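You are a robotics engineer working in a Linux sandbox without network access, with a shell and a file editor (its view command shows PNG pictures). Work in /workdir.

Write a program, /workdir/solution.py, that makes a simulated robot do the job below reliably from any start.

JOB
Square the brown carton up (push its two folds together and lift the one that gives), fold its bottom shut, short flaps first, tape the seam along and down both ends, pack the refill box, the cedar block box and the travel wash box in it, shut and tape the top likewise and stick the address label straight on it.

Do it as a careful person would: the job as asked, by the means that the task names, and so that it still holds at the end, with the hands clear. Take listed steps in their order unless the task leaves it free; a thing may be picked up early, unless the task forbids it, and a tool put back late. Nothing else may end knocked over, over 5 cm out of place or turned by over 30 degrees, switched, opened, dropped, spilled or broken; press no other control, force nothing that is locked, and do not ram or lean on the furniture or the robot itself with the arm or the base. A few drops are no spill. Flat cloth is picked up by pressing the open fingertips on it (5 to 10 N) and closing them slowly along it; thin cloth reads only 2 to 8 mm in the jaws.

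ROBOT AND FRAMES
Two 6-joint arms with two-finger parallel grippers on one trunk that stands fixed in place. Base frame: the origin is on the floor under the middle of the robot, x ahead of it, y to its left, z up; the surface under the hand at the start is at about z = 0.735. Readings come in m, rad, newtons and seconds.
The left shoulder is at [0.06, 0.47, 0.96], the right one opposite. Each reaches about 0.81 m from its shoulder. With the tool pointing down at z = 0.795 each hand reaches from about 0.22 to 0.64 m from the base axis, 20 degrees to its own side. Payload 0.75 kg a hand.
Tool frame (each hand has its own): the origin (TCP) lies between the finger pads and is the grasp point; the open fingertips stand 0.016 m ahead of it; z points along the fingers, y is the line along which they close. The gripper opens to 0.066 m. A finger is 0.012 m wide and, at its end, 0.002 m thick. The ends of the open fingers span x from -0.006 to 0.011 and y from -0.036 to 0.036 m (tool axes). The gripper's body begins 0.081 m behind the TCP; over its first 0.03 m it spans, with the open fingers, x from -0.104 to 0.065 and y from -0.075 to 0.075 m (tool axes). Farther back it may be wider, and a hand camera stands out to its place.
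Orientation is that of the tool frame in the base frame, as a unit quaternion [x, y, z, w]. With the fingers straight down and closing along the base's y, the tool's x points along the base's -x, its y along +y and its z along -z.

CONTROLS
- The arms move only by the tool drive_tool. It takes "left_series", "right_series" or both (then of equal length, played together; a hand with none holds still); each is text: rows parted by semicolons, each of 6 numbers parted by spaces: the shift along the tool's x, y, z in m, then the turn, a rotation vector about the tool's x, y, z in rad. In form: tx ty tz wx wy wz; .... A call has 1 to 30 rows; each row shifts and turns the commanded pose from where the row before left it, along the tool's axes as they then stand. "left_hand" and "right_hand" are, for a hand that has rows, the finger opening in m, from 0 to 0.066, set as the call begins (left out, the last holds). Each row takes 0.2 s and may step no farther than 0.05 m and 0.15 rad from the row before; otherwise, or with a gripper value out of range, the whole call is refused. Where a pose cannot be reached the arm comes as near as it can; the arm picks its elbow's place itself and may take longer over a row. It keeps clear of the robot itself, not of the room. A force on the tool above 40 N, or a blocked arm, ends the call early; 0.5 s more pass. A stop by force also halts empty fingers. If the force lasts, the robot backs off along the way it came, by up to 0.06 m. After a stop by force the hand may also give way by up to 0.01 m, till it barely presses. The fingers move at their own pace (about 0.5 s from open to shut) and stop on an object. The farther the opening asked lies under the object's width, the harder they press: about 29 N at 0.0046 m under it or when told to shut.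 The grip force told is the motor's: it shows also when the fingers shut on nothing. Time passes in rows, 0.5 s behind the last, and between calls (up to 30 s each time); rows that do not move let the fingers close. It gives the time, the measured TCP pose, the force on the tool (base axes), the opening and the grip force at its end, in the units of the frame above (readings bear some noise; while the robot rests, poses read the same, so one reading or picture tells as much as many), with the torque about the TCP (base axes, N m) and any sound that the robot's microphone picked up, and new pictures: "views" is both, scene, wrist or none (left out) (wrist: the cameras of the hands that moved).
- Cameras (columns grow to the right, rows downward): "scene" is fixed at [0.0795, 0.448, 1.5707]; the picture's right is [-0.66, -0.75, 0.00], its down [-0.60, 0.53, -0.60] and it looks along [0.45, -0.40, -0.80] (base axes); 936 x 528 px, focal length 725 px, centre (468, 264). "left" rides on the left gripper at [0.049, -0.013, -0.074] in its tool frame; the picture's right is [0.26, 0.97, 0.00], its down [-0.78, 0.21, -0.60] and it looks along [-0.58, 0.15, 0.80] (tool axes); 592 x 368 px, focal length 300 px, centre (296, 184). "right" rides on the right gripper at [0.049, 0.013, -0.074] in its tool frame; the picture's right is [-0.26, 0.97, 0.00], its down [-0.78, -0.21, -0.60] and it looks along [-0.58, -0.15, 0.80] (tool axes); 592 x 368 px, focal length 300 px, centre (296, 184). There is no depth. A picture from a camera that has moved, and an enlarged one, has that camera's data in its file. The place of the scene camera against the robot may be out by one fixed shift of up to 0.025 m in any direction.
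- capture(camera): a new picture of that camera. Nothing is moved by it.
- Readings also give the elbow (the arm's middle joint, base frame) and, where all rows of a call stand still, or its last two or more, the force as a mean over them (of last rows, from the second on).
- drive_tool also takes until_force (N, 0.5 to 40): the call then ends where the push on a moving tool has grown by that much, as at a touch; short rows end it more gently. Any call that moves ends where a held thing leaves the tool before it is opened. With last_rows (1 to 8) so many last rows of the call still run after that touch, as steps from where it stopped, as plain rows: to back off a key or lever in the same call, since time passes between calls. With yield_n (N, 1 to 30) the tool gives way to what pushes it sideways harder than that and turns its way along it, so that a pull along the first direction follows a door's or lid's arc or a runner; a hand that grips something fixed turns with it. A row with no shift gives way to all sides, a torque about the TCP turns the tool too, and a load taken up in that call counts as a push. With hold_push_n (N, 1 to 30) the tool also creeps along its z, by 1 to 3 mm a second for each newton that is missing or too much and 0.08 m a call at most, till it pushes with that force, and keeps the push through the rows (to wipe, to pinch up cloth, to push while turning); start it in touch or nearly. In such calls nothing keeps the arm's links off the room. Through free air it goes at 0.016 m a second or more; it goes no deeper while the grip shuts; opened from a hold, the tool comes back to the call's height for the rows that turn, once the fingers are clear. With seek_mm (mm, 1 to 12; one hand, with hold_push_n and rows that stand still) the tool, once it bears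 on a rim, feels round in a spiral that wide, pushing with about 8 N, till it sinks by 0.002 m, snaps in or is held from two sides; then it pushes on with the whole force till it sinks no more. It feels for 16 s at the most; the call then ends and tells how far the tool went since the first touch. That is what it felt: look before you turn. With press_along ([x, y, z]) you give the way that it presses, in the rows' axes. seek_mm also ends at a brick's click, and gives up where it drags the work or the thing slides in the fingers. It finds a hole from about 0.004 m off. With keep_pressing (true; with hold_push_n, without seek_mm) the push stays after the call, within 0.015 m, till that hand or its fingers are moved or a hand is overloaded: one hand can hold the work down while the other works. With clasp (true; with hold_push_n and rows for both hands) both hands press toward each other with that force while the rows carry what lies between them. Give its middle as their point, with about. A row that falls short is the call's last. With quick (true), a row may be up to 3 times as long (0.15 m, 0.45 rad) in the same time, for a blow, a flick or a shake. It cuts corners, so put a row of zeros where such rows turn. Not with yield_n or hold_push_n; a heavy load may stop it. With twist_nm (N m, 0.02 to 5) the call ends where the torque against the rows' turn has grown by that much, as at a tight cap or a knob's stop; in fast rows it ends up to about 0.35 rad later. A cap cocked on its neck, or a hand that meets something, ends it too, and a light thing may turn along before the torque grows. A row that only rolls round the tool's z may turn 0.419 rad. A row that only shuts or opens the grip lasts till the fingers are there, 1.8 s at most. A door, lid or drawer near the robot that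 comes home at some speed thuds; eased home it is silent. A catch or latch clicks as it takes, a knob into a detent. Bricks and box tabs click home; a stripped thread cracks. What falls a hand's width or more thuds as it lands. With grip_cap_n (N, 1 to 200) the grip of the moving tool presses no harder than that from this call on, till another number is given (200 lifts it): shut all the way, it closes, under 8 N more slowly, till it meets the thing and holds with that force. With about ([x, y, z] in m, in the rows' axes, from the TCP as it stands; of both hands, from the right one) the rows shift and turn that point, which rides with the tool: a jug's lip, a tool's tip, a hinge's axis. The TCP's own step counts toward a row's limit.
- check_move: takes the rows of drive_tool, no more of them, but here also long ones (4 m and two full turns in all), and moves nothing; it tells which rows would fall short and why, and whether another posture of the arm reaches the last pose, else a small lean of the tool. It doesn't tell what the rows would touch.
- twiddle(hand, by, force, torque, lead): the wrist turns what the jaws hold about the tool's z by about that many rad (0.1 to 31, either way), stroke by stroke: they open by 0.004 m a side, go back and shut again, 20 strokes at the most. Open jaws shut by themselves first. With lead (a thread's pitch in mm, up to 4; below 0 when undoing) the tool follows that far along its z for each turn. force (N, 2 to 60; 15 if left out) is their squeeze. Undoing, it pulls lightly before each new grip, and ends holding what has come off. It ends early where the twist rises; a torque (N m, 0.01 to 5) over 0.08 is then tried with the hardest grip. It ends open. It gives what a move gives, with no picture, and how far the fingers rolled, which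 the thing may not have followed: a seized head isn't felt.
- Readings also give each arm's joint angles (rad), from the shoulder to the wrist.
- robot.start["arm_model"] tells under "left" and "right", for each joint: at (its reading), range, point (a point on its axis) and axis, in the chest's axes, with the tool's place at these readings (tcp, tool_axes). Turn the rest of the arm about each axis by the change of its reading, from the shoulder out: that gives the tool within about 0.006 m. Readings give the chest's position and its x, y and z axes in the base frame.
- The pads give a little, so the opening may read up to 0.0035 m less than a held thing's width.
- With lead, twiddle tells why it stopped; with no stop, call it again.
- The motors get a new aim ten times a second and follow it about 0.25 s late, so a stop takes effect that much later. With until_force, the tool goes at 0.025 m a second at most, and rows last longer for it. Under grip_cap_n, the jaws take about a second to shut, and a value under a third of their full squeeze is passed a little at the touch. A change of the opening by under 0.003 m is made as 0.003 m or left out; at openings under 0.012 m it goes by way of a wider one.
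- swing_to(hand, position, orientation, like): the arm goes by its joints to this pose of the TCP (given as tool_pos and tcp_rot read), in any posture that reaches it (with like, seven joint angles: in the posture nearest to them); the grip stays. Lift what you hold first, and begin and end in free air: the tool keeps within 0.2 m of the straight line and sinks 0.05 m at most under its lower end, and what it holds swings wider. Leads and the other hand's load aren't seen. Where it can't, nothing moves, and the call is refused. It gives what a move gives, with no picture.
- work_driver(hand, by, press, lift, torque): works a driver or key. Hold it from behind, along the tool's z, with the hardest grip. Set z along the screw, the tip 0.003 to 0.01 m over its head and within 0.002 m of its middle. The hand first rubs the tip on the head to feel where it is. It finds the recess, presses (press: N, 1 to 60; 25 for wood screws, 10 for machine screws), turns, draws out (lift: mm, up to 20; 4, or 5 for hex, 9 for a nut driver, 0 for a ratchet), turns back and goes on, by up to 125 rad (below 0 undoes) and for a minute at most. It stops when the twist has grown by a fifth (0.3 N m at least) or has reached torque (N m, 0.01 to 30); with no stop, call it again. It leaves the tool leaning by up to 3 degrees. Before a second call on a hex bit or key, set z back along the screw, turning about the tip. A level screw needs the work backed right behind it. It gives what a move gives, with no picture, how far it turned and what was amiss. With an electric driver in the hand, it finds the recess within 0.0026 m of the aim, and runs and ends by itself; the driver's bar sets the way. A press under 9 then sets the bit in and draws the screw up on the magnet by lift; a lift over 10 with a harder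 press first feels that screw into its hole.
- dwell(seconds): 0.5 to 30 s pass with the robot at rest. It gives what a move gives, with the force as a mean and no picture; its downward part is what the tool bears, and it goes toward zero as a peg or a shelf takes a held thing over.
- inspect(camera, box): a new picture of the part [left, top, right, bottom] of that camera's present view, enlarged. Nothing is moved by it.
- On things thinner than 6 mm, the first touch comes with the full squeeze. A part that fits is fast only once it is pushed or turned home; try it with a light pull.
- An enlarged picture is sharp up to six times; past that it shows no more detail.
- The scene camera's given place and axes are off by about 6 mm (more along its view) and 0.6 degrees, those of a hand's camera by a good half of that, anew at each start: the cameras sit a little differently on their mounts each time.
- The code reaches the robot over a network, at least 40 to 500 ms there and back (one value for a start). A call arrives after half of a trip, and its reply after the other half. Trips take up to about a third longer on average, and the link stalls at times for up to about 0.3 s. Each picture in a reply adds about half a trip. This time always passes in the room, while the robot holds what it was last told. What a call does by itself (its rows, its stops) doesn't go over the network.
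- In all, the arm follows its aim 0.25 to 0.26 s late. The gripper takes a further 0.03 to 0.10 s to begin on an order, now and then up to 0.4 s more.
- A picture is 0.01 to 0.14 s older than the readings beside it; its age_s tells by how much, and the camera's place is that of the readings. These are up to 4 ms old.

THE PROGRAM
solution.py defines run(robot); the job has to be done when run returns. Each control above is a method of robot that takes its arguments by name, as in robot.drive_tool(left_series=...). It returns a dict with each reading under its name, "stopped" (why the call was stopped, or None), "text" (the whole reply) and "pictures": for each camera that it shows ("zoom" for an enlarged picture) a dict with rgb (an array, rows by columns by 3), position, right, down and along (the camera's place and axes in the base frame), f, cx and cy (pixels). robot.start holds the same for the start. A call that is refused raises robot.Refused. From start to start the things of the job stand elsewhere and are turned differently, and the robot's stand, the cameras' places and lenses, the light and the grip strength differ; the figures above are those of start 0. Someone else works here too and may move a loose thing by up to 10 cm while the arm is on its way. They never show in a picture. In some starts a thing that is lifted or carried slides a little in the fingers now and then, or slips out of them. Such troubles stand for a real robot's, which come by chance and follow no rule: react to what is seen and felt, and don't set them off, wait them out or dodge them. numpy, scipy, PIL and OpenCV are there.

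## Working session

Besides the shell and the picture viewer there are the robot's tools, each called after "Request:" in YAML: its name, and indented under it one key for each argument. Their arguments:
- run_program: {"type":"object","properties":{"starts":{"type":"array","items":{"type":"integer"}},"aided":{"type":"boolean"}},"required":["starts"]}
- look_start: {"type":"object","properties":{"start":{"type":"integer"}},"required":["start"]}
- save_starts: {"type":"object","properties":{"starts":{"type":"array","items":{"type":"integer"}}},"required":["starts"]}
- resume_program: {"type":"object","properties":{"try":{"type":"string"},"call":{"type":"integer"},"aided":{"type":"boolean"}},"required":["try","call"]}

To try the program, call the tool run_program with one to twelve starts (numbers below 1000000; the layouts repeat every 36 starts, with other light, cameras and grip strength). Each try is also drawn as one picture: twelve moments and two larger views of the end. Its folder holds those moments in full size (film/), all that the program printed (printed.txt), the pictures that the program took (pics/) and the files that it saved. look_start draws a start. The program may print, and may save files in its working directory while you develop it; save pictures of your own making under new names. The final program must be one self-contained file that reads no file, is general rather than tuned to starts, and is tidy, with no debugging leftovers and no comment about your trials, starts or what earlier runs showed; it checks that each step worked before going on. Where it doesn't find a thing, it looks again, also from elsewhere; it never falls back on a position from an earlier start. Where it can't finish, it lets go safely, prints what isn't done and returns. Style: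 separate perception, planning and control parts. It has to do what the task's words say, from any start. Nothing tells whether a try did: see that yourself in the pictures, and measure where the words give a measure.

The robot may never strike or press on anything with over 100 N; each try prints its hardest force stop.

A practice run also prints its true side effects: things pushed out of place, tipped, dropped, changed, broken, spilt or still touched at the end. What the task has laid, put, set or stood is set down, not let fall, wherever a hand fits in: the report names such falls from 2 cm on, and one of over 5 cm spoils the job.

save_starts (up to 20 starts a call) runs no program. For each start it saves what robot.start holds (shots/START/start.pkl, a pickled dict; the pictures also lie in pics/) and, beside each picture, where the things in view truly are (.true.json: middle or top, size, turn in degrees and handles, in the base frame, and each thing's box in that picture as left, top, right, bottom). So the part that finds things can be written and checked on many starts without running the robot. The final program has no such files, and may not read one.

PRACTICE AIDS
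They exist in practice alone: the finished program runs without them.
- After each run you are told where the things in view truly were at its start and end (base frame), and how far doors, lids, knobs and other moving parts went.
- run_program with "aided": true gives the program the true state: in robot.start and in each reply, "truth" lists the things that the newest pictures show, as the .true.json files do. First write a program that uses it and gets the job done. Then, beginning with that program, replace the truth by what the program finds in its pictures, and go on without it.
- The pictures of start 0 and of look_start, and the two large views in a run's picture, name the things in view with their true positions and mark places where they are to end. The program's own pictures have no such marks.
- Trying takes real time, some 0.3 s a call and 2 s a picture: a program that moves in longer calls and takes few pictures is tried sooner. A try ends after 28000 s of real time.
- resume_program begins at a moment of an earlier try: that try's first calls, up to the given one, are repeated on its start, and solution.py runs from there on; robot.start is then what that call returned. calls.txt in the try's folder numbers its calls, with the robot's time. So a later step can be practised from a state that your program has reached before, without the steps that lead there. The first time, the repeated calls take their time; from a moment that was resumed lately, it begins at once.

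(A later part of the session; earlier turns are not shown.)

Request:
run_program:
  starts: [447,448,449,452,454,455,456,458,459,460,464,467]

```text
start 447: the program ran to its end; ended at 1209 s after 780 calls; force stops 0; side effects: none; picture: runs/104_start447/film.png
truly, at the start (base frame, m): brown carton middle [0.444, 0.038, 0.737], turned -82.0 degrees; refill box middle [0.402, 0.348, 0.755], turned -91.0 degrees; brown carton inside top [0.385, 0.03, 0.814], turned -82.0 degrees; cedar block box middle [0.57, 0.409, 0.75], turned 44.0 degrees; travel wash box middle [0.683, 0.273, 0.752], turned 127.0 degrees; address label middle [0.644, -0.236, 0.81], turned -109.0 degrees; brown carton back bottom flap middle [0.361, -0.124, 0.746], turned to 0.0 degrees (shut 90.0, open 0.0); brown carton front bottom flap middle [0.341, 0.024, 0.737], turned to 0.0 degrees (shut 90.0, open 0.0); brown carton left bottom flap middle [0.341, 0.06, 0.744], turned to 0.0 degrees (shut 90.0, open 0.0); brown carton back wall middle [0.464, -0.11, 0.746], turned to 178.0 degrees (shut 90.0, open 0.0); brown carton right wall middle [0.469, -0.145, 0.739], turned to 2.0 degrees (shut 90.0, open 0.0); brown carton left wall middle [0.44, 0.073, 0.744], turned to 2.0 degrees (shut 90.0, open 0.0); brown carton left top flap middle [0.539, 0.086, 0.744], turned to 0.0 degrees (shut 90.0, open 0.0); brown carton back top flap middle [0.567, -0.096, 0.746], turned to 0.0 degrees (shut 90.0, open 0.0); brown carton right top flap middle [0.568, -0.132, 0.739], turned to -0.0 degrees (shut 90.0, open 0.0); brown carton front top flap middle [0.547, 0.052, 0.737], turned to 0.0 degrees (shut 90.0, open 0.0)
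truly, at the end (base frame, m): brown carton middle [0.319, -0.072, 0.802], turned 147.0 degrees; address label middle [0.343, -0.033, 0.87], turned 56.0 degrees; red tape gun middle [0.458, -0.345, 0.764], turned -70.0 degrees
truly, parts that move: brown carton back bottom flap turns from 90 (shut) to 0 (open) degrees: 0 at the start, -10.2 to 90.4 on the way, 90 at the end; brown carton front bottom flap turns from 90 (shut) to 0 (open) degrees: 0 at the start, -3.6 to 90.4 on the way, 90 at the end; brown carton left bottom flap turns from 90 (shut) to 0 (open) degrees: 0 at the start, 0 to 160.4 on the way, 89.7 at the end; brown carton back wall turns from 90 (shut) to 0 (open) degrees: 178 at the start, 45 to 178 on the way, 92.6 at the end; brown carton right wall turns from 90 (shut) to 0 (open) degrees: 2 at the start, 2 to 135 on the way, 87.4 at the end; brown carton left wall turns from 90 (shut) to 0 (open) degrees: 2 at the start, 2 to 135 on the way, 87.4 at the end; brown carton left top flap turns from 90 (shut) to 0 (open) degrees: 0 at the start, 0 to 159.3 on the way, 91.8 at the end; brown carton back top flap turns from 90 (shut) to 0 (open) degrees: 0 at the start, -2.9 to 90.3 on the way, 90.2 at the end
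The carton is packed, taped and labelled.

start 448: the program ran to its end; ended at 1244 s after 808 calls; force stops 0; side effects: none; picture: runs/104_start448/film.png
truly, at the start (base frame, m): brown carton middle [0.356, 0.062, 0.737], turned -78.0 degrees; refill box middle [0.479, 0.315, 0.755], turned -13.0 degrees; brown carton inside top [0.297, 0.049, 0.813], turned -78.0 degrees; cedar block box middle [0.311, 0.228, 0.75], turned 3.0 degrees; travel wash box middle [0.578, 0.047, 0.752], turned 112.0 degrees; address label middle [0.566, -0.355, 0.81], turned -53.0 degrees; brown carton back bottom flap middle [0.285, -0.107, 0.746], turned to 0.0 degrees (shut 90.0, open 0.0); brown carton back wall middle [0.387, -0.085, 0.746], turned to 178.0 degrees (shut 90.0, open 0.0); brown carton front bottom flap middle [0.254, 0.04, 0.737], turned to 0.0 degrees (shut 90.0, open 0.0); brown carton left top flap middle [0.446, 0.117, 0.743], turned to 0.0 degrees (shut 90.0, open 0.0); brown carton left wall middle [0.348, 0.096, 0.743], turned to 2.0 degrees (shut 90.0, open 0.0); brown carton left bottom flap middle [0.25, 0.075, 0.743], turned to 0.0 degrees (shut 90.0, open 0.0); brown carton front top flap middle [0.457, 0.084, 0.737], turned to 0.0 degrees (shut 90.0, open 0.0); brown carton back top flap middle [0.489, -0.063, 0.746], turned to 0.0 degrees (shut 90.0, open 0.0); red tape gun middle [0.396, -0.364, 0.764], turned -84.0 degrees
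truly, at the end (base frame, m): brown carton middle [0.314, -0.064, 0.802], turned 148.0 degrees; address label middle [0.339, -0.028, 0.87], turned 59.0 degrees; red tape gun middle [0.397, -0.366, 0.764], turned -84.0 degrees
truly, parts that move: brown carton back bottom flap turns from 90 (shut) to 0 (open) degrees: 0 at the start, -8.5 to 90.4 on the way, 90 at the end; brown carton back wall turns from 90 (shut) to 0 (open) degrees: 178 at the start, 45 to 178 on the way, 92.3 at the end; brown carton front bottom flap turns from 90 (shut) to 0 (open) degrees: 0 at the start, -3.7 to 90.4 on the way, 90 at the end; brown carton left top flap turns from 90 (shut) to 0 (open) degrees: 0 at the start, 0 to 156.6 on the way, 90.1 at the end; brown carton left wall turns from 90 (shut) to 0 (open) degrees: 2 at the start, 2 to 135 on the way, 87.7 at the end; brown carton left bottom flap turns from 90 (shut) to 0 (open) degrees: 0 at the start, 0 to 158.3 on the way, 89.7 at the end; brown carton front top flap turns from 90 (shut) to 0 (open) degrees: 0 at the start, -6.3 to 90.4 on the way, 90.3 at the end; brown carton back top flap turns from 90 (shut) to 0 (open) degrees: 0 at the start, -1 to 90.4 on the way, 90.3 at the end
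The carton is packed, taped and labelled.

start 449: the program ran to its end; ended at 1367 s after 769 calls; force stops 0; side effects: none; picture: runs/104_start449/film.png
truly, at the start (base frame, m): refill box middle [0.435, 0.263, 0.755], turned 22.0 degrees; brown carton inside top [0.245, 0.047, 0.813], turned -84.0 degrees; cedar block box middle [0.303, 0.307, 0.75], turned 74.0 degrees; travel wash box middle [0.52, 0.119, 0.752], turned 171.0 degrees; address label middle [0.605, -0.309, 0.81], turned -102.0 degrees; brown carton back wall middle [0.32, -0.096, 0.746], turned to 178.0 degrees (shut 90.0, open 0.0); brown carton back top flap middle [0.423, -0.085, 0.746], turned to 0.0 degrees (shut 90.0, open 0.0); brown carton back bottom flap middle [0.217, -0.107, 0.746], turned to 0.0 degrees (shut 90.0, open 0.0); brown carton front top flap middle [0.408, 0.064, 0.737], turned to 0.0 degrees (shut 90.0, open 0.0); brown carton left wall middle [0.301, 0.088, 0.743], turned to 2.0 degrees (shut 90.0, open 0.0); brown carton front bottom flap middle [0.201, 0.042, 0.737], turned to 0.0 degrees (shut 90.0, open 0.0); brown carton left top flap middle [0.4, 0.098, 0.743], turned to 0.0 degrees (shut 90.0, open 0.0); brown carton left bottom flap middle [0.202, 0.078, 0.743], turned to 0.0 degrees (shut 90.0, open 0.0); red tape gun middle [0.373, -0.375, 0.764], turned -64.0 degrees; label feeder middle [0.631, -0.314, 0.772], turned -102.0 degrees
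truly, at the end (base frame, m): brown carton middle [0.317, -0.071, 0.802], turned 148.0 degrees; address label middle [0.343, -0.032, 0.87], turned 58.0 degrees; red tape gun middle [0.372, -0.378, 0.764], turned -64.0 degrees
truly, parts that move: brown carton back wall turns from 90 (shut) to 0 (open) degrees: 178 at the start, 45 to 178 on the way, 92.6 at the end; brown carton back top flap turns from 90 (shut) to 0 (open) degrees: 0 at the start, -0.8 to 90.3 on the way, 90 at the end; brown carton back bottom flap turns from 90 (shut) to 0 (open) degrees: 0 at the start, -9.3 to 90.4 on the way, 90 at the end; brown carton front top flap turns from 90 (shut) to 0 (open) degrees: 0 at the start, -4.1 to 90.4 on the way, 90.3 at the end; brown carton left wall turns from 90 (shut) to 0 (open) degrees: 2 at the start, 2 to 135 on the way, 87.4 at the end; brown carton front bottom flap turns from 90 (shut) to 0 (open) degrees: 0 at the start, -4.5 to 90.4 on the way, 90 at the end; brown carton left top flap turns from 90 (shut) to 0 (open) degrees: 0 at the start, 0 to 158 on the way, 90 at the end; brown carton left bottom flap turns from 90 (shut) to 0 (open) degrees: 0 at the start, 0 to 159.9 on the way, 89.7 at the end
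The carton is packed, taped and labelled.

start 452: the program ran to its end; ended at 1197 s after 743 calls; force stops 0; side effects: none; picture: runs/104_start452/film.png
truly, at the start (base frame, m): brown carton middle [0.385, 0.12, 0.737], turned -90.0 degrees; refill box middle [0.324, 0.378, 0.755], turned 137.0 degrees; brown carton inside top [0.325, 0.12, 0.813], turned -90.0 degrees; cedar block box middle [0.607, 0.178, 0.75], turned -20.0 degrees; travel wash box middle [0.539, 0.283, 0.752], turned -118.0 degrees; address label middle [0.515, -0.275, 0.81], turned -90.0 degrees; brown carton back wall middle [0.385, -0.03, 0.746], turned to 178.0 degrees (shut 90.0, open 0.0); brown carton back bottom flap middle [0.281, -0.03, 0.746], turned to 0.0 degrees (shut 90.0, open 0.0); brown carton back top flap middle [0.489, -0.03, 0.746], turned to 0.0 degrees (shut 90.0, open 0.0); brown carton front bottom flap middle [0.281, 0.12, 0.737], turned to 0.0 degrees (shut 90.0, open 0.0); brown carton left wall middle [0.385, 0.155, 0.743], turned to 2.0 degrees (shut 90.0, open 0.0); brown carton left bottom flap middle [0.285, 0.155, 0.743], turned to 0.0 degrees (shut 90.0, open 0.0); brown carton front top flap middle [0.489, 0.12, 0.737], turned to 0.0 degrees (shut 90.0, open 0.0); brown carton left top flap middle [0.485, 0.155, 0.743], turned to 0.0 degrees (shut 90.0, open 0.0); red tape gun middle [0.333, -0.315, 0.764], turned -70.0 degrees; label feeder middle [0.541, -0.275, 0.772], turned -90.0 degrees
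truly, at the end (base frame, m): brown carton middle [0.314, -0.068, 0.802], turned 148.0 degrees; address label middle [0.34, -0.027, 0.87], turned 56.0 degrees; red tape gun middle [0.332, -0.32, 0.764], turned -70.0 degrees
truly, parts that move: brown carton back wall turns from 90 (shut) to 0 (open) degrees: 178 at the start, 45 to 178 on the way, 92.6 at the end; brown carton back bottom flap turns from 90 (shut) to 0 (open) degrees: 0 at the start, -9.6 to 90.4 on the way, 90.1 at the end; brown carton back top flap turns from 90 (shut) to 0 (open) degrees: 0 at the start, -0.8 to 90.4 on the way, 90.3 at the end; brown carton front bottom flap turns from 90 (shut) to 0 (open) degrees: 0 at the start, -4.1 to 90.4 on the way, 90 at the end; brown carton left wall turns from 90 (shut) to 0 (open) degrees: 2 at the start, 2 to 135 on the way, 87.4 at the end; brown carton left bottom flap turns from 90 (shut) to 0 (open) degrees: 0 at the start, 0 to 157.6 on the way, 89.8 at the end; brown carton front top flap turns from 90 (shut) to 0 (open) degrees: 0 at the start, -5.9 to 90.4 on the way, 90.3 at the end; brown carton left top flap turns from 90 (shut) to 0 (open) degrees: 0 at the start, 0 to 157.1 on the way, 91.1 at the end
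The carton is packed, taped and labelled.

start 454: the program ran to its end; ended at 1292 s after 796 calls; force stops 0; side effects: none; picture: runs/104_start454/film.png
truly, at the start (base frame, m): brown carton middle [0.435, 0.12, 0.737], turned -90.0 degrees; refill box middle [0.368, 0.318, 0.755], turned 138.0 degrees; brown carton inside top [0.375, 0.12, 0.813], turned -90.0 degrees; cedar block box middle [0.646, 0.124, 0.75], turned 172.0 degrees; travel wash box middle [0.577, 0.3, 0.752], turned 95.0 degrees; address label middle [0.565, -0.275, 0.81], turned -90.0 degrees; brown carton back bottom flap middle [0.331, -0.03, 0.746], turned to 0.0 degrees (shut 90.0, open 0.0); brown carton back wall middle [0.435, -0.03, 0.746], turned to 178.0 degrees (shut 90.0, open 0.0); brown carton left bottom flap middle [0.335, 0.155, 0.743], turned to 0.0 degrees (shut 90.0, open 0.0); brown carton left wall middle [0.435, 0.155, 0.743], turned to 2.0 degrees (shut 90.0, open 0.0); brown carton front bottom flap middle [0.331, 0.12, 0.737], turned to 0.0 degrees (shut 90.0, open 0.0); brown carton back top flap middle [0.539, -0.03, 0.746], turned to 0.0 degrees (shut 90.0, open 0.0); brown carton left top flap middle [0.535, 0.155, 0.743], turned to 0.0 degrees (shut 90.0, open 0.0); red tape gun middle [0.383, -0.316, 0.764], turned -70.0 degrees; brown carton front top flap middle [0.539, 0.12, 0.737], turned to 0.0 degrees (shut 90.0, open 0.0)
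truly, at the end (base frame, m): brown carton middle [0.313, -0.07, 0.802], turned 146.0 degrees; address label middle [0.337, -0.031, 0.87], turned 56.0 degrees; red tape gun middle [0.384, -0.318, 0.764], turned -70.0 degrees
truly, parts that move: brown carton back bottom flap turns from 90 (shut) to 0 (open) degrees: 0 at the start, -10 to 90.4 on the way, 90 at the end; brown carton back wall turns from 90 (shut) to 0 (open) degrees: 178 at the start, 45 to 178 on the way, 92.6 at the end; brown carton left bottom flap turns from 90 (shut) to 0 (open) degrees: 0 at the start, 0 to 159.3 on the way, 89.7 at the end; brown carton left wall turns from 90 (shut) to 0 (open) degrees: 2 at the start, 2 to 135 on the way, 87.4 at the end; brown carton front bottom flap turns from 90 (shut) to 0 (open) degrees: 0 at the start, -3.7 to 90.4 on the way, 90 at the end; brown carton back top flap turns from 90 (shut) to 0 (open) degrees: 0 at the start, -1.6 to 90.3 on the way, 90.2 at the end; brown carton left top flap turns from 90 (shut) to 0 (open) degrees: 0 at the start, 0 to 156.9 on the way, 90.8 at the end; brown carton front top flap turns from 90 (shut) to 0 (open) degrees: 0 at the start, -6.9 to 90.4 on the way, 90.3 at the end
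The carton is packed, taped and labelled.

start 455: the program ran to its end; ended at 1322 s after 767 calls; force stops 0; side effects: none; picture: runs/104_start455/film.png
truly, at the start (base frame, m): brown carton middle [0.435, 0.02, 0.737], turned -90.0 degrees; refill box middle [0.337, 0.324, 0.755], turned 57.0 degrees; brown carton inside top [0.375, 0.02, 0.813], turned -90.0 degrees; cedar block box middle [0.55, 0.269, 0.75], turned 53.0 degrees; travel wash box middle [0.629, 0.13, 0.752], turned 5.0 degrees; address label middle [0.565, -0.375, 0.81], turned -90.0 degrees; brown carton left bottom flap middle [0.335, 0.055, 0.743], turned to 0.0 degrees (shut 90.0, open 0.0); brown carton left wall middle [0.435, 0.055, 0.743], turned to 2.0 degrees (shut 90.0, open 0.0); brown carton front bottom flap middle [0.331, 0.02, 0.737], turned to 0.0 degrees (shut 90.0, open 0.0); brown carton left top flap middle [0.535, 0.055, 0.743], turned to 0.0 degrees (shut 90.0, open 0.0); brown carton back bottom flap middle [0.331, -0.13, 0.746], turned to 0.0 degrees (shut 90.0, open 0.0); brown carton front top flap middle [0.539, 0.02, 0.737], turned to 0.0 degrees (shut 90.0, open 0.0); brown carton back wall middle [0.435, -0.13, 0.746], turned to 178.0 degrees (shut 90.0, open 0.0); brown carton back top flap middle [0.539, -0.13, 0.746], turned to 0.0 degrees (shut 90.0, open 0.0)
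truly, at the end (base frame, m): brown carton middle [0.32, -0.068, 0.802], turned 147.0 degrees; address label middle [0.347, -0.028, 0.87], turned 57.0 degrees; red tape gun middle [0.387, -0.417, 0.764], turned -69.0 degrees
truly, parts that move: brown carton left bottom flap turns from 90 (shut) to 0 (open) degrees: 0 at the start, 0 to 165.8 on the way, 89.7 at the end; brown carton left wall turns from 90 (shut) to 0 (open) degrees: 2 at the start, 2 to 135 on the way, 88.2 at the end; brown carton front bottom flap turns from 90 (shut) to 0 (open) degrees: 0 at the start, -2.1 to 90.4 on the way, 90 at the end; brown carton left top flap turns from 90 (shut) to 0 (open) degrees: 0 at the start, 0 to 157.4 on the way, 91.6 at the end; brown carton back bottom flap turns from 90 (shut) to 0 (open) degrees: 0 at the start, -9.4 to 90.5 on the way, 90 at the end; brown carton front top flap turns from 90 (shut) to 0 (open) degrees: 0 at the start, -5.2 to 90.4 on the way, 90.4 at the end; brown carton back wall turns from 90 (shut) to 0 (open) degrees: 178 at the start, 45 to 178 on the way, 91.8 at the end; brown carton back top flap turns from 90 (shut) to 0 (open) degrees: 0 at the start, -1.6 to 90.4 on the way, 90.3 at the end
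The carton is packed, taped and labelled.

start 456: the program ran to its end; ended at 1638 s after 885 calls; force stops 0; side effects: none; picture: runs/104_start456/film.png
truly, at the start (base frame, m): brown carton middle [0.437, 0.161, 0.737], turned -76.0 degrees; refill box middle [0.531, 0.374, 0.755], turned 18.0 degrees; brown carton inside top [0.38, 0.147, 0.813], turned -76.0 degrees; cedar block box middle [0.633, 0.265, 0.75], turned 57.0 degrees; travel wash box middle [0.676, 0.136, 0.752], turned 135.0 degrees; address label middle [0.692, -0.31, 0.81], turned -96.0 degrees; brown carton back bottom flap middle [0.374, -0.01, 0.746], turned to 0.0 degrees (shut 90.0, open 0.0); brown carton back wall middle [0.475, 0.016, 0.746], turned to 178.0 degrees (shut 90.0, open 0.0); brown carton left wall middle [0.429, 0.195, 0.743], turned to 2.0 degrees (shut 90.0, open 0.0); brown carton left bottom flap middle [0.332, 0.171, 0.743], turned to 0.0 degrees (shut 90.0, open 0.0); brown carton left top flap middle [0.525, 0.22, 0.743], turned to 0.0 degrees (shut 90.0, open 0.0); brown carton front bottom flap middle [0.337, 0.136, 0.737], turned to 0.0 degrees (shut 90.0, open 0.0); brown carton front top flap middle [0.538, 0.187, 0.737], turned to 0.0 degrees (shut 90.0, open 0.0); brown carton back top flap middle [0.575, 0.042, 0.746], turned to 0.0 degrees (shut 90.0, open 0.0); red tape gun middle [0.484, -0.378, 0.764], turned -74.0 degrees
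truly, at the end (base frame, m): brown carton middle [0.311, -0.063, 0.802], turned 147.0 degrees; address label middle [0.334, -0.024, 0.87], turned 55.0 degrees; red tape gun middle [0.482, -0.38, 0.764], turned -74.0 degrees
truly, parts that move: brown carton back bottom flap turns from 90 (shut) to 0 (open) degrees: 0 at the start, -9.9 to 90.4 on the way, 90 at the end; brown carton back wall turns from 90 (shut) to 0 (open) degrees: 178 at the start, 45 to 178 on the way, 92.6 at the end; brown carton left wall turns from 90 (shut) to 0 (open) degrees: 2 at the start, 2 to 135 on the way, 87.4 at the end; brown carton left bottom flap turns from 90 (shut) to 0 (open) degrees: 0 at the start, 0 to 159.6 on the way, 89.7 at the end; brown carton left top flap turns from 90 (shut) to 0 (open) degrees: 0 at the start, 0 to 160.8 on the way, 92.9 at the end; brown carton front bottom flap turns from 90 (shut) to 0 (open) degrees: 0 at the start, -3.4 to 90.4 on the way, 90 at the end; brown carton front top flap turns from 90 (shut) to 0 (open) degrees: 0 at the start, -6.1 to 90.4 on the way, 90.4 at the end; brown carton back top flap turns from 90 (shut) to 0 (open) degrees: 0 at the start, -1.7 to 90.3 on the way, 90.3 at the end
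The carton is packed, taped and labelled.

start 458: the program ran to its end; ended at 126 s after 68 calls; force stops 0; side effects: none; picture: runs/104_start458/film.png
truly, at the start (base frame, m): brown carton middle [0.435, 0.12, 0.737], turned -90.0 degrees; refill box middle [0.344, 0.383, 0.755], turned -164.0 degrees; brown carton inside top [0.375, 0.12, 0.813], turned -90.0 degrees; cedar block box middle [0.652, 0.31, 0.75], turned 152.0 degrees; travel wash box middle [0.649, 0.154, 0.752], turned -96.0 degrees; address label middle [0.565, -0.275, 0.81], turned -90.0 degrees; brown carton back bottom flap middle [0.331, -0.03, 0.746], turned to 0.0 degrees (shut 90.0, open 0.0); brown carton back wall middle [0.435, -0.03, 0.746], turned to 178.0 degrees (shut 90.0, open 0.0); brown carton left wall middle [0.435, 0.155, 0.743], turned to 2.0 degrees (shut 90.0, open 0.0); brown carton left bottom flap middle [0.335, 0.155, 0.743], turned to 0.0 degrees (shut 90.0, open 0.0); brown carton left top flap middle [0.535, 0.155, 0.743], turned to 0.0 degrees (shut 90.0, open 0.0); brown carton front bottom flap middle [0.331, 0.12, 0.737], turned to 0.0 degrees (shut 90.0, open 0.0); brown carton back top flap middle [0.539, -0.03, 0.746], turned to 0.0 degrees (shut 90.0, open 0.0); brown carton front top flap middle [0.539, 0.12, 0.737], turned to 0.0 degrees (shut 90.0, open 0.0); red tape gun middle [0.383, -0.316, 0.764], turned -70.0 degrees; label feeder middle [0.591, -0.275, 0.772], turned -90.0 degrees
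truly, at the end (base frame, m): brown carton middle [0.435, 0.12, 0.737], turned -90.0 degrees; refill box middle [0.344, 0.383, 0.755], turned -164.0 degrees; brown carton inside top [0.375, 0.12, 0.813], turned -90.0 degrees; cedar block box middle [0.652, 0.31, 0.75], turned 152.0 degrees; travel wash box middle [0.649, 0.154, 0.752], turned -96.0 degrees; address label middle [0.565, -0.275, 0.81], turned -90.0 degrees; red tape gun middle [0.37, -0.316, 0.764], turned -65.0 degrees
truly, parts that move: brown carton back bottom flap turns from 90 (shut) to 0 (open) degrees: 0 at the start, 0 to 0 on the way, 0 at the end; brown carton back wall turns from 90 (shut) to 0 (open) degrees: 178 at the start, 178 to 178 on the way, 178 at the end; brown carton left wall turns from 90 (shut) to 0 (open) degrees: 2 at the start, 2 to 2 on the way, 2 at the end; brown carton left bottom flap turns from 90 (shut) to 0 (open) degrees: 0 at the start, 0 to 0 on the way, 0 at the end; brown carton left top flap turns from 90 (shut) to 0 (open) degrees: 0 at the start, 0 to 0 on the way, 0 at the end; brown carton front bottom flap turns from 90 (shut) to 0 (open) degrees: 0 at the start, 0 to 0 on the way, 0 at the end; brown carton back top flap turns from 90 (shut) to 0 (open) degrees: 0 at the start, 0 to 0 on the way, 0 at the end; brown carton front top flap turns from 90 (shut) to 0 (open) degrees: 0 at the start, 0 to 0 on the way, 0 at the end
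Setback: there is no way to move the travel wash box.
Setback: there is no way to move the travel wash box.
Setback: there is no way to move the travel wash box.
Setback: there is no way to move the travel wash box.
Setback: there is no way to move the travel wash box.
Stopped because there is no way to move the travel wash box. Not done: make room for the carton; square the carton up; stand the carton bottom up; fold the bottom's short flaps; fold the bottom's long flaps; tape the bottom; turn the carton upright; pack the three boxes; fold the top's short flaps; fold the top's long flaps; tape the top; stick the label on; take the hands clear.

start 459: the program ran to its end; ended at 1447 s after 809 calls; force stops 0; side effects: none; picture: runs/104_start459/film.png
truly, at the start (base frame, m): brown carton middle [0.453, -0.058, 0.737], turned -102.0 degrees; refill box middle [0.372, 0.168, 0.755], turned 108.0 degrees; brown carton inside top [0.395, -0.046, 0.813], turned -102.0 degrees; cedar block box middle [0.612, 0.133, 0.75], turned 90.0 degrees; travel wash box middle [0.499, 0.156, 0.752], turned -44.0 degrees; address label middle [0.576, -0.442, 0.81], turned -118.0 degrees; brown carton back wall middle [0.422, -0.205, 0.746], turned to 178.0 degrees (shut 90.0, open 0.0); brown carton back bottom flap middle [0.32, -0.183, 0.746], turned to 0.0 degrees (shut 90.0, open 0.0); brown carton left bottom flap middle [0.363, -0.003, 0.743], turned to 0.0 degrees (shut 90.0, open 0.0); brown carton left wall middle [0.46, -0.024, 0.743], turned to 2.0 degrees (shut 90.0, open 0.0); brown carton back top flap middle [0.523, -0.226, 0.746], turned to 0.0 degrees (shut 90.0, open 0.0); brown carton front bottom flap middle [0.351, -0.036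, 0.737], turned to 0.0 degrees (shut 90.0, open 0.0); brown carton left top flap middle [0.558, -0.045, 0.743], turned to 0.0 degrees (shut 90.0, open 0.0); brown carton front top flap middle [0.554, -0.08, 0.737], turned to 0.0 degrees (shut 90.0, open 0.0); red tape gun middle [0.397, -0.498, 0.764], turned -74.0 degrees; label feeder middle [0.599, -0.454, 0.772], turned -118.0 degrees
truly, at the end (base frame, m): brown carton middle [0.318, -0.065, 0.802], turned 148.0 degrees; address label middle [0.337, -0.025, 0.87], turned 59.0 degrees; red tape gun middle [0.394, -0.503, 0.764], turned -75.0 degrees
truly, parts that move: brown carton back wall turns from 90 (shut) to 0 (open) degrees: 178 at the start, 45 to 178 on the way, 92.5 at the end; brown carton back bottom flap turns from 90 (shut) to 0 (open) degrees: 0 at the start, -10 to 90.4 on the way, 90 at the end; brown carton left bottom flap turns from 90 (shut) to 0 (open) degrees: 0 at the start, 0 to 159 on the way, 89.7 at the end; brown carton left wall turns from 90 (shut) to 0 (open) degrees: 2 at the start, 2 to 135 on the way, 87.5 at the end; brown carton back top flap turns from 90 (shut) to 0 (open) degrees: 0 at the start, -1.8 to 90.4 on the way, 90.3 at the end; brown carton front bottom flap turns from 90 (shut) to 0 (open) degrees: 0 at the start, -3.8 to 90.4 on the way, 90 at the end; brown carton left top flap turns from 90 (shut) to 0 (open) degrees: 0 at the start, 0 to 158.2 on the way, 93.1 at the end; brown carton front top flap turns from 90 (shut) to 0 (open) degrees: 0 at the start, -0.8 to 90.4 on the way, 90.4 at the end
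The carton is packed, taped and labelled.

start 460: the program ran to its end; ended at 1541 s after 914 calls; force stops 0; side effects: none; picture: runs/104_start460/film.png
truly, at the start (base frame, m): brown carton middle [0.39, 0.164, 0.737], turned -83.0 degrees; refill box middle [0.328, 0.401, 0.755], turned -58.0 degrees; brown carton inside top [0.331, 0.157, 0.813], turned -83.0 degrees; cedar block box middle [0.594, 0.281, 0.75], turned 25.0 degrees; travel wash box middle [0.48, 0.415, 0.752], turned -122.0 degrees; address label middle [0.616, -0.281, 0.81], turned -62.0 degrees; brown carton back bottom flap middle [0.304, 0.003, 0.746], turned to 0.0 degrees (shut 90.0, open 0.0); brown carton back wall middle [0.407, 0.015, 0.746], turned to 178.0 degrees (shut 90.0, open 0.0); brown carton front bottom flap middle [0.287, 0.152, 0.737], turned to 0.0 degrees (shut 90.0, open 0.0); brown carton left bottom flap middle [0.287, 0.187, 0.743], turned to 0.0 degrees (shut 90.0, open 0.0); brown carton left wall middle [0.386, 0.198, 0.743], turned to 2.0 degrees (shut 90.0, open 0.0); brown carton back top flap middle [0.51, 0.026, 0.746], turned to 0.0 degrees (shut 90.0, open 0.0); brown carton front top flap middle [0.493, 0.175, 0.737], turned to 0.0 degrees (shut 90.0, open 0.0); brown carton left top flap middle [0.485, 0.21, 0.743], turned to 0.0 degrees (shut 90.0, open 0.0); red tape gun middle [0.383, -0.332, 0.764], turned -75.0 degrees
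truly, at the end (base frame, m): brown carton middle [0.312, -0.074, 0.802], turned 148.0 degrees; address label middle [0.333, -0.037, 0.87], turned 59.0 degrees; red tape gun middle [0.377, -0.334, 0.764], turned -76.0 degrees
truly, parts that move: brown carton back bottom flap turns from 90 (shut) to 0 (open) degrees: 0 at the start, -10.4 to 90.4 on the way, 90 at the end; brown carton back wall turns from 90 (shut) to 0 (open) degrees: 178 at the start, 45 to 178 on the way, 92.6 at the end; brown carton front bottom flap turns from 90 (shut) to 0 (open) degrees: 0 at the start, -4.9 to 90.4 on the way, 90 at the end; brown carton left bottom flap turns from 90 (shut) to 0 (open) degrees: 0 at the start, 0 to 159.6 on the way, 89.7 at the end; brown carton left wall turns from 90 (shut) to 0 (open) degrees: 2 at the start, 2 to 135 on the way, 87.4 at the end; brown carton back top flap turns from 90 (shut) to 0 (open) degrees: 0 at the start, -2.3 to 90.3 on the way, 90.1 at the end; brown carton front top flap turns from 90 (shut) to 0 (open) degrees: 0 at the start, -5.8 to 90.4 on the way, 90.4 at the end; brown carton left top flap turns from 90 (shut) to 0 (open) degrees: 0 at the start, 0 to 162.6 on the way, 93.5 at the end
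The carton is packed, taped and labelled.

start 464: the program ran to its end; ended at 1697 s after 872 calls; force stops 0; side effects: none; picture: runs/104_start464/film.png
truly, at the start (base frame, m): refill box middle [0.307, 0.405, 0.755], turned -79.0 degrees; brown carton inside top [0.266, 0.039, 0.814], turned -68.0 degrees; cedar block box middle [0.598, 0.28, 0.75], turned 174.0 degrees; travel wash box middle [0.564, 0.071, 0.752], turned 167.0 degrees; address label middle [0.507, -0.379, 0.81], turned -77.0 degrees; brown carton back wall middle [0.377, -0.077, 0.746], turned to 178.0 degrees (shut 90.0, open 0.0); brown carton back bottom flap middle [0.281, -0.116, 0.746], turned to 0.1 degrees (shut 90.0, open 0.0); brown carton back top flap middle [0.474, -0.038, 0.746], turned to 0.0 degrees (shut 90.0, open 0.0); brown carton front bottom flap middle [0.225, 0.023, 0.737], turned to 0.0 degrees (shut 90.0, open 0.0); brown carton left wall middle [0.308, 0.094, 0.744], turned to 2.0 degrees (shut 90.0, open 0.0); brown carton left bottom flap middle [0.215, 0.057, 0.744], turned to 0.0 degrees (shut 90.0, open 0.0); brown carton front top flap middle [0.417, 0.101, 0.737], turned to 0.0 degrees (shut 90.0, open 0.0); brown carton left top flap middle [0.401, 0.132, 0.744], turned to 0.0 degrees (shut 90.0, open 0.0); red tape gun middle [0.345, -0.354, 0.764], turned -75.0 degrees; label feeder middle [0.532, -0.373, 0.772], turned -77.0 degrees
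truly, at the end (base frame, m): brown carton middle [0.312, -0.059, 0.802], turned 144.0 degrees; address label middle [0.34, -0.019, 0.87], turned 53.0 degrees; red tape gun middle [0.342, -0.356, 0.764], turned -76.0 degrees
truly, parts that move: brown carton back wall turns from 90 (shut) to 0 (open) degrees: 178 at the start, 45 to 178 on the way, 92.6 at the end; brown carton back bottom flap turns from 90 (shut) to 0 (open) degrees: 0.1 at the start, -8.9 to 90.5 on the way, 90 at the end; brown carton back top flap turns from 90 (shut) to 0 (open) degrees: 0 at the start, -2.2 to 90.4 on the way, 90.3 at the end; brown carton front bottom flap turns from 90 (shut) to 0 (open) degrees: 0 at the start, -3.4 to 90.5 on the way, 90 at the end; brown carton left wall turns from 90 (shut) to 0 (open) degrees: 2 at the start, 2 to 135 on the way, 87.4 at the end; brown carton left bottom flap turns from 90 (shut) to 0 (open) degrees: 0 at the start, 0 to 158.5 on the way, 89.7 at the end; brown carton front top flap turns from 90 (shut) to 0 (open) degrees: 0 at the start, -6.7 to 90.4 on the way, 90.3 at the end; brown carton left top flap turns from 90 (shut) to 0 (open) degrees: 0 at the start, 0 to 159 on the way, 90.4 at the end
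The carton is packed, taped and labelled.

start 467: the program ran to its end; ended at 1244 s after 843 calls; force stops 0; side effects: none; picture: runs/104_start467/film.png
truly, at the start (base frame, m): brown carton middle [0.405, 0.069, 0.737], turned -79.0 degrees; refill box middle [0.278, 0.284, 0.755], turned 89.0 degrees; brown carton inside top [0.347, 0.057, 0.813], turned -79.0 degrees; cedar block box middle [0.467, 0.257, 0.75], turned -144.0 degrees; travel wash box middle [0.603, 0.094, 0.752], turned 94.0 degrees; address label middle [0.594, -0.389, 0.81], turned -113.0 degrees; brown carton back bottom flap middle [0.333, -0.098, 0.746], turned to 0.0 degrees (shut 90.0, open 0.0); brown carton front bottom flap middle [0.303, 0.049, 0.737], turned to 0.0 degrees (shut 90.0, open 0.0); brown carton left bottom flap middle [0.3, 0.084, 0.743], turned to 0.0 degrees (shut 90.0, open 0.0); brown carton left wall middle [0.398, 0.103, 0.743], turned to 2.0 degrees (shut 90.0, open 0.0); brown carton back wall middle [0.434, -0.078, 0.746], turned to 178.0 degrees (shut 90.0, open 0.0); brown carton left top flap middle [0.496, 0.123, 0.743], turned to 0.0 degrees (shut 90.0, open 0.0); brown carton front top flap middle [0.507, 0.089, 0.737], turned to 0.0 degrees (shut 90.0, open 0.0); brown carton back top flap middle [0.536, -0.058, 0.746], turned to 0.0 degrees (shut 90.0, open 0.0)
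truly, at the end (base frame, m): brown carton middle [0.318, -0.065, 0.802], turned 148.0 degrees; address label middle [0.342, -0.024, 0.87], turned 58.0 degrees; red tape gun middle [0.405, -0.416, 0.764], turned -86.0 degrees
truly, parts that move: brown carton back bottom flap turns from 90 (shut) to 0 (open) degrees: 0 at the start, -8.6 to 90.4 on the way, 90 at the end; brown carton front bottom flap turns from 90 (shut) to 0 (open) degrees: 0 at the start, -3 to 90.4 on the way, 90 at the end; brown carton left bottom flap turns from 90 (shut) to 0 (open) degrees: 0 at the start, 0 to 158.7 on the way, 89.7 at the end; brown carton left wall turns from 90 (shut) to 0 (open) degrees: 2 at the start, 2 to 135 on the way, 87.4 at the end; brown carton back wall turns from 90 (shut) to 0 (open) degrees: 178 at the start, 45 to 178 on the way, 92.6 at the end; brown carton left top flap turns from 90 (shut) to 0 (open) degrees: 0 at the start, 0 to 157.2 on the way, 90 at the end; brown carton front top flap turns from 90 (shut) to 0 (open) degrees: 0 at the start, -5.8 to 90.3 on the way, 90.3 at the end; brown carton back top flap turns from 90 (shut) to 0 (open) degrees: 0 at the start, -0.9 to 90.3 on the way, 90.3 at the end
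The carton is packed, taped and labelled.
```

```bash
cd /workdir; cmp solution.py bak/final_104.py && echo same; cat tmp/ends.py; cat tmp/seams.py; cat tmp/inside.py; cat dev/fake.py
```

```text
same
import sys,glob,os,re
sys.path.insert(0,'/workdir/tmp'); from sheet import sheet
runs=sorted(glob.glob(f'/workdir/runs/{sys.argv[1]}_start*'))
num=lambda f:int(os.path.basename(f).split('_')[0])
fs=[sorted(glob.glob(r+'/pics/*_left.png'),key=num)[-1] for r in runs]
sheet(fs,'/workdir/tmp/s1.png',3,500,[r.split('start')[-1] for r in runs])
import sys,glob,os,re,json,numpy as np
from PIL import Image,ImageDraw
runs=sorted(glob.glob(f'/workdir/runs/{sys.argv[1]}_start*'))
num=lambda f:int(os.path.basename(f).split('_')[0])
al=np.array([np.cos(np.radians(-34)),np.sin(np.radians(-34)),0]); ac=np.array([-al[1],al[0],0])
rows=[]
for r in runs:
    hits=[]
    for f in sorted(glob.glob(r+'/pics/*_left.json')+glob.glob(r+'/pics/*_right.json'),key=num):
        j=json.load(open(f)); j=j.get('camera',j) if isinstance(j.get('camera'),dict) else j
        end=1 if 'right' in f else -1
        p=np.array(j['position'])
        for st,c in (('B',np.array([.345,-.035,.935])),('T',np.array([.355,0,.87]))):
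            m=c+end*0.065*al-np.array([0,0,.02]); s=p-m; d=np.linalg.norm(s); want=(end*al+np.array([0,0,1]))/2**.5
            if s@want/d>0.955 and 0.2<d<0.36 and -np.array(j['along'])@s/d>0.85: hits.append((num(f),end,st,s@want/d,f[:-4]+'png',m,j))
    pairs=[(a,b) for a in hits for b in hits if a[1]==1 and b[1]==-1 and a[2]==b[2] and 0<b[0]-a[0]<14]
    if not pairs: print(r,'none'); continue
    last=max(num(f) for f in glob.glob(r+'/pics/*.png'))
    groups={}
    for a,b in pairs: groups.setdefault((a[0],b[0]),[]).append((a,b))
    keys=sorted(groups); print(r[-3:],last,keys)
    top=keys[-1]; gaps=[k2[0]-k1[0] for k1,k2 in zip(keys,keys[1:])]; bot=keys[int(np.argmax(gaps))] if gaps else top
    row=[]
    for k,st in ((bot,'B'),(top,'T')):
        g=next((g for g in groups[k] if g[0][2]==st),groups[k][0])
        for h in g:
            j=h[6]; v=h[5]-np.array(j['position']); z=v@j['along']; u=j['cx']+j['f']*(v@j['right'])/z; w=j['cy']+j['f']*(v@j['down'])/z
            im=Image.open(h[4]).convert('RGB').crop((int(u-125),int(w-115),int(u+125),int(w+135))).resize((200,200),Image.LANCZOS)
            ImageDraw.Draw(im).text((3,3),f'{r[-3:]} {st} {h[0]}',fill=(255,255,0)); row.append(im)
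    rows.append(row)
S=Image.new('RGB',(1600,200*((len(rows)+1)//2)))
for i,row in enumerate(rows):
    for k,im in enumerate(row): S.paste(im,((i%2)*800+k*200,(i//2)*200))
S.save('/workdir/tmp/s1.png')
import sys,glob,os,re,json,numpy as np
from PIL import Image,ImageDraw
runs=sorted(glob.glob(f'/workdir/runs/{sys.argv[1]}_start*'))
num=lambda f:int(os.path.basename(f).split('_')[0])
ims=[]
for r in runs:
    hits=[]
    for f in sorted(glob.glob(r+'/pics/*_left.json'),key=num):
        j=json.load(open(f)); j=j.get('camera',j) if isinstance(j.get('camera'),dict) else j
        m=np.array([.355,0,.80]); s=np.array(j['position'])-m; d=np.linalg.norm(s)
        if s[2]/d<0.93 or not 0.22<d<0.42: continue
        v=-s; z=v@j['along']; u=j['cx']+j['f']*(v@j['right'])/z; w=j['cy']+j['f']*(v@j['down'])/z
        im=Image.open(f[:-4]+'png').convert('RGB'); a=np.array(im.crop((int(u-70),int(w-70),int(u+70),int(w+70)))).astype(float)+8
        R,G,B=a[...,0],a[...,1],a[...,2]
        c=[((G>1.15*R)&(G>1.1*B)).sum(),((B>1.2*R)&(B>1.05*G)).sum(),((R>1.75*G)&(abs(G-B)<0.25*G)).sum()]
        hits.append((min(c)>25,min(c),num(f),im.crop((int(u-130),int(w-130),int(u+130),int(w+130)))))
    h=max(hits,key=lambda h:h[:2]); ImageDraw.Draw(h[3]).text((3,3),f'{r[-3:]} {h[2]}',fill=(255,255,0)); ims.append(h[3])
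S=Image.new('RGB',(260*6,260*((len(ims)+5)//6)))
for i,im in enumerate(ims): S.paste(im,((i%6)*260,(i//6)*260))
S.save('/workdir/tmp/s1.png')
"""kinematic dry run with faked senses: python3 dev/fake.py START..."""
import sys,pickle,time,traceback; sys.path.insert(0,'/workdir'); import build; exec(build.source())
T=pickle.load(open('/workdir/tmp/truth0.pkl','rb'))
TN={'flat carton':'brown carton','leaflet':'carton leaflet','gun':'red tape gun','label':'address label'}
DEF={'gun':[.38,-.45,-1.2],'leaflet':[.76,0,-1.57],'refill box':[.35,.42,0],'cedar block box':[.56,.44,0]}
class Fake:
    class Refused(Exception): pass
    def __init__(s,n):
        s.start=pickle.load(open(f'/workdir/shots/{n}/start.pkl','rb')); s.r=dict(s.start); s.t=0; s.n=0; s.bad={}
        s.P={h:Pose(np.array(s.r[h+'_tool_pos']),Rotation.from_quat(s.r[h+'_tcp_rot']).as_matrix()) for h in HANDS}
    def put(s,h,P,near=None):
        s.P[h]=P; q=nearest_posture(h,P,np.delete(s.r[h+'_joint angles'] if near is None else near,2))
        s.r[h+'_tool_pos']=P.p.tolist(); s.r[h+'_tcp_rot']=Rotation.from_matrix(P.R).as_quat().tolist(); s.r[h+'_joint angles']=np.insert(q,2,0).tolist()
    def out(s,text=''): s.n+=1; return dict(s.r,text=text,stopped=None,time=s.t)
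    def swing_to(s,hand,position,orientation,like): s.put(hand,Pose(np.array(position),Rotation.from_quat(orientation).as_matrix()),like); s.t+=1.6; return s.out()
    def drive_tool(s,**k):
        for h in HANDS:
            if h+'_series' in k:
                rows=[np.array(r.split(),float) for r in k[h+'_series'].split(';')]; assert len(rows)<=30
                for r in rows:
                    assert np.linalg.norm(r[:3])<=0.05 and np.linalg.norm(r[3:])<=0.15
                    P=s.P[h]; s.put(h,Pose(P.p+P.R@r[:3],P.R@turn(r[3:])))
            if h+'_hand' in k: s.r[h+'_grip_width']=max(k[h+'_hand'],0.003); s.r[h+'_grasp_force']=25
        s.t+=0.2*len(rows)+0.5; return s.out('heard: rip, rip, snap')
    def dwell(s,seconds): return s.out()
def where():
    return '/'.join(f.name for f in traceback.extract_stack() if f.name not in('<module>','where','note','play','move','move_both','stay','shift','grip','<lambda>','dry'))[-40:]
def dry(n):
    F=Fake(n); job=Job(F); w=job.world
    for k in REGIONS:
        t=T[n].get(TN.get(k,k)); w.estimate.set(k,[*t['centre'][:2],np.radians(t['yaw']+90*(k=='label'))] if t and 'centre' in t else DEF[k],[.002]*3); w.known.add(k)
    w.sought={}
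    Control.view=Control.capture=lambda *a: namedtuple("V","camera")("left"); World.find_fingers=lambda *a: True; Eyes.zoom=lambda *a: None
    Eyes.examine=lambda s,v,names,**k: set() if k.get("least") and len(names)==1 else set(names); World.forget_play=lambda *a: None; Control.check_hold=lambda *a: None; Control.touch_down=Control.settle=lambda *a,**k: None
    Handling.holds=lambda *a: True
    World.seen_inside=lambda *a: 1; World.seam_is_shut=World.find_held_gun=lambda *a: True; World.tape_contrast=lambda *a: dict.fromkeys(range(17),1)
    Arm.push=property(lambda s: 6*heading(WORK_SPOT['upright'][2])*(1 if (s.aim.R@ROLLER_IN_HAND+s.aim.p)[0]<0.35 else -1))
    if not hasattr(Taping,'_rp'):
        Taping._rp=Taping.roller_place
        def rp(s,site):
            r=s._rp(site); return r+vec(0.02*(r[2]<0.028 and r[0]>0.09),0,0.02*(-0.113<r[0]<0))
        Taping.roller_place=rp
    for nm in ('is_packed','has_label'):
        setattr(Job,nm,lambda *a: True)
    if not hasattr(Erecting,'_of'): Erecting._of=Erecting.open_folds; Control._play=Control.play
    Erecting.open_folds=lambda s,*a: s._of(*a) or True
    Control.command_for=None; Arm.command_for=lambda s,g,w,f: tool_pose(s.hand,g)
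    def note(key,v):
        key=(where(),key); F.bad[key]=min(F.bad.get(key,9),v)
    def play(s,goals,*a,**k):
        for h,qs in goals.items():
            Q=np.vstack([s.arms[h].goal]+list(qs)); P=tool_pose(h,Q); o=s.arms[OTHER[h]]
            m=min(joint_margin(q) for q in Q[1:])
            if m<0.05: note(h[0]+' joint',m)
            r=np.linalg.norm(chain(h,Q[1:])[1]-SHOULDER[h],axis=1).max()
            if r>0.597: note(h[0]+' reach',-r)
            if np.abs(np.diff(Q,axis=0)).max()>0.45: note(h[0]+' jump',-np.abs(np.diff(Q,axis=0)).max())
            c,rad=arm_balls(h,Q[1:],s.arms[h].opening,s.arms[h].held); Qo=np.array(goals[o.hand]) if o.hand in goals else o.goal[None]; c2,r2=arm_balls(o.hand,Qo,o.opening)
            d=(np.linalg.norm(c[:,:,None]-c2[:,None],axis=-1)-rad[:,None]-r2).min()
            if d<0.02: note('arms',d)
            d=room(h,c,rad,FURNITURE[1:]).min()
            if d<0.01: note(h[0]+' platform',d)
            ob=[x for x in s.planner.obstacles(['carton','flat carton'])[3:]]
            d=room(h,c,rad,ob).min()
            if d<0.005 and not any(x in where() for x in('_box','_gun','take_label','dab')): note(h[0]+' thing',d)
        return s._play(goals,*a,**k)
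    Control.play=play
    t=time.time()
    for name,step in job.steps():
        try: step()
        except Failed as e: print(n,'FAILED',name,e,where()); break
    print(n,'gun',(1000*(w.estimate['gun']-job.gun_home)).round(),'calls',F.n,'t',int(F.t),'cpu',int(time.time()-t),'; '.join(f'{a} {b} {v:.3f}' for (a,b),v in F.bad.items()))
for n in (map(int,sys.argv[1:]) if len(sys.argv)>1 else range(36)): dry(n)
```

View /workdir/runs/104_start458/film.png

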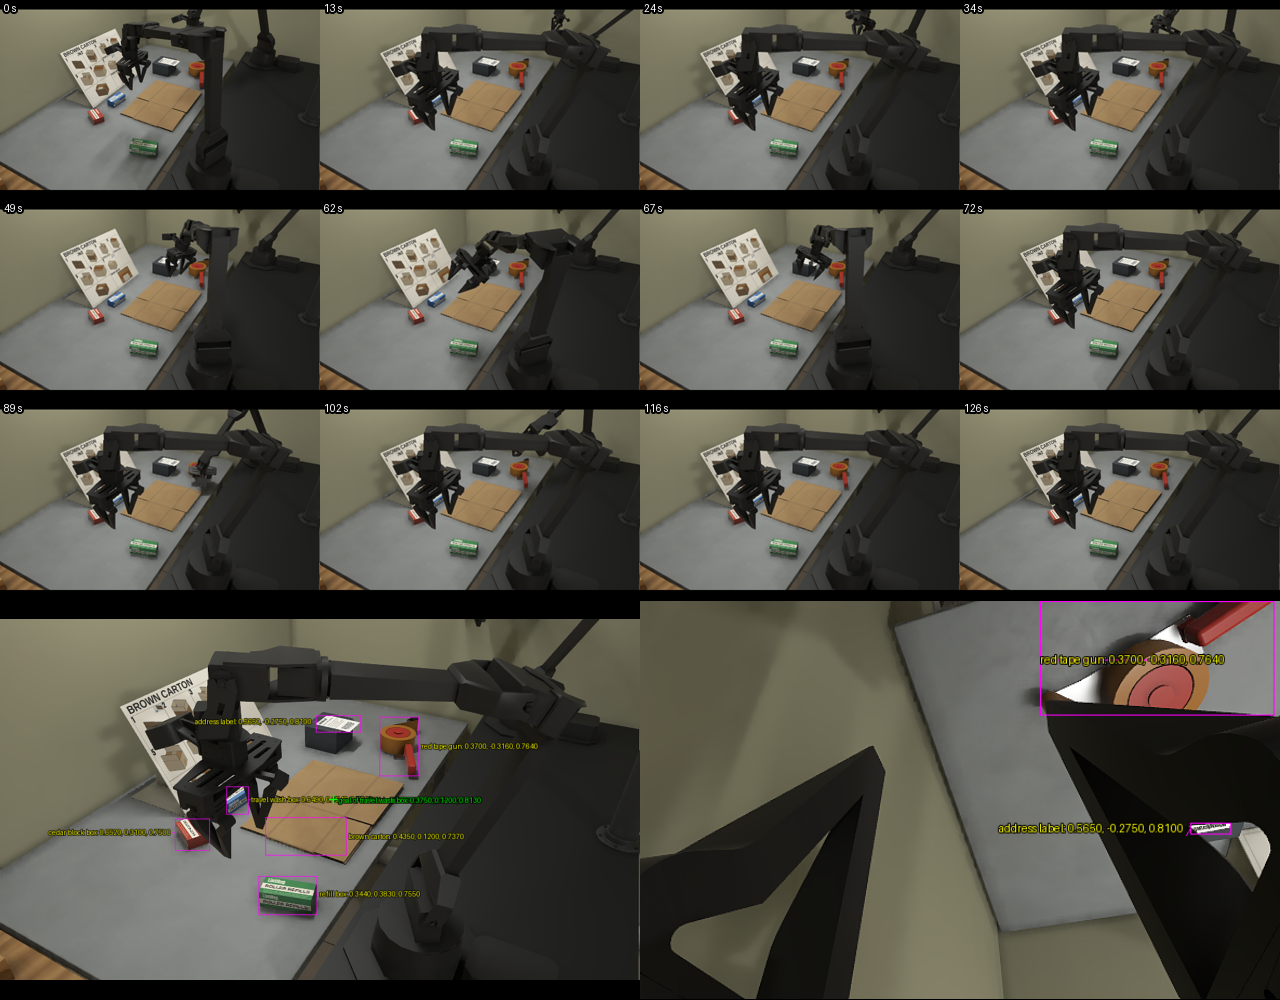

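```bash
cd /workdir && mkdir -p tmp/aside && mv runs/104_start458 tmp/aside/ && python3 tmp/ends.py 104 && cp tmp/s1.png tmp/v1.png && python3 tmp/seams.py 104 && cp tmp/s1.png tmp/v2.png && python3 tmp/inside.py 104 && cp tmp/s1.png tmp/v3.png; mv tmp/aside/104_start458 runs/; cat runs/104_start*/printed.txt | sort | uniq -c | cut -c1-150
```

```text
447 838 [(416, 424), (772, 779)]
448 866 [(422, 429), (810, 817)]
449 829 [(405, 412), (773, 781)]
452 799 [(358, 366), (741, 749)]
454 852 [(421, 429), (785, 793)]
455 826 [(371, 378), (766, 773)]
456 949 [(464, 472), (479, 486), (874, 882), (890, 897)]
459 867 [(423, 430), (804, 811)]
460 975 [(405, 412), (773, 780), (787, 795), (787, 798), (910, 917)]
464 936 [(468, 477), (868, 876)]
467 901 [(449, 456), (841, 848)]
      5 Setback: there is no way to move the travel wash box.
      1 Stopped because there is no way to move the travel wash box. Not done: make room for the carton; square the carton up; stand the carton bottom
     11 The carton is packed, taped and labelled.
```

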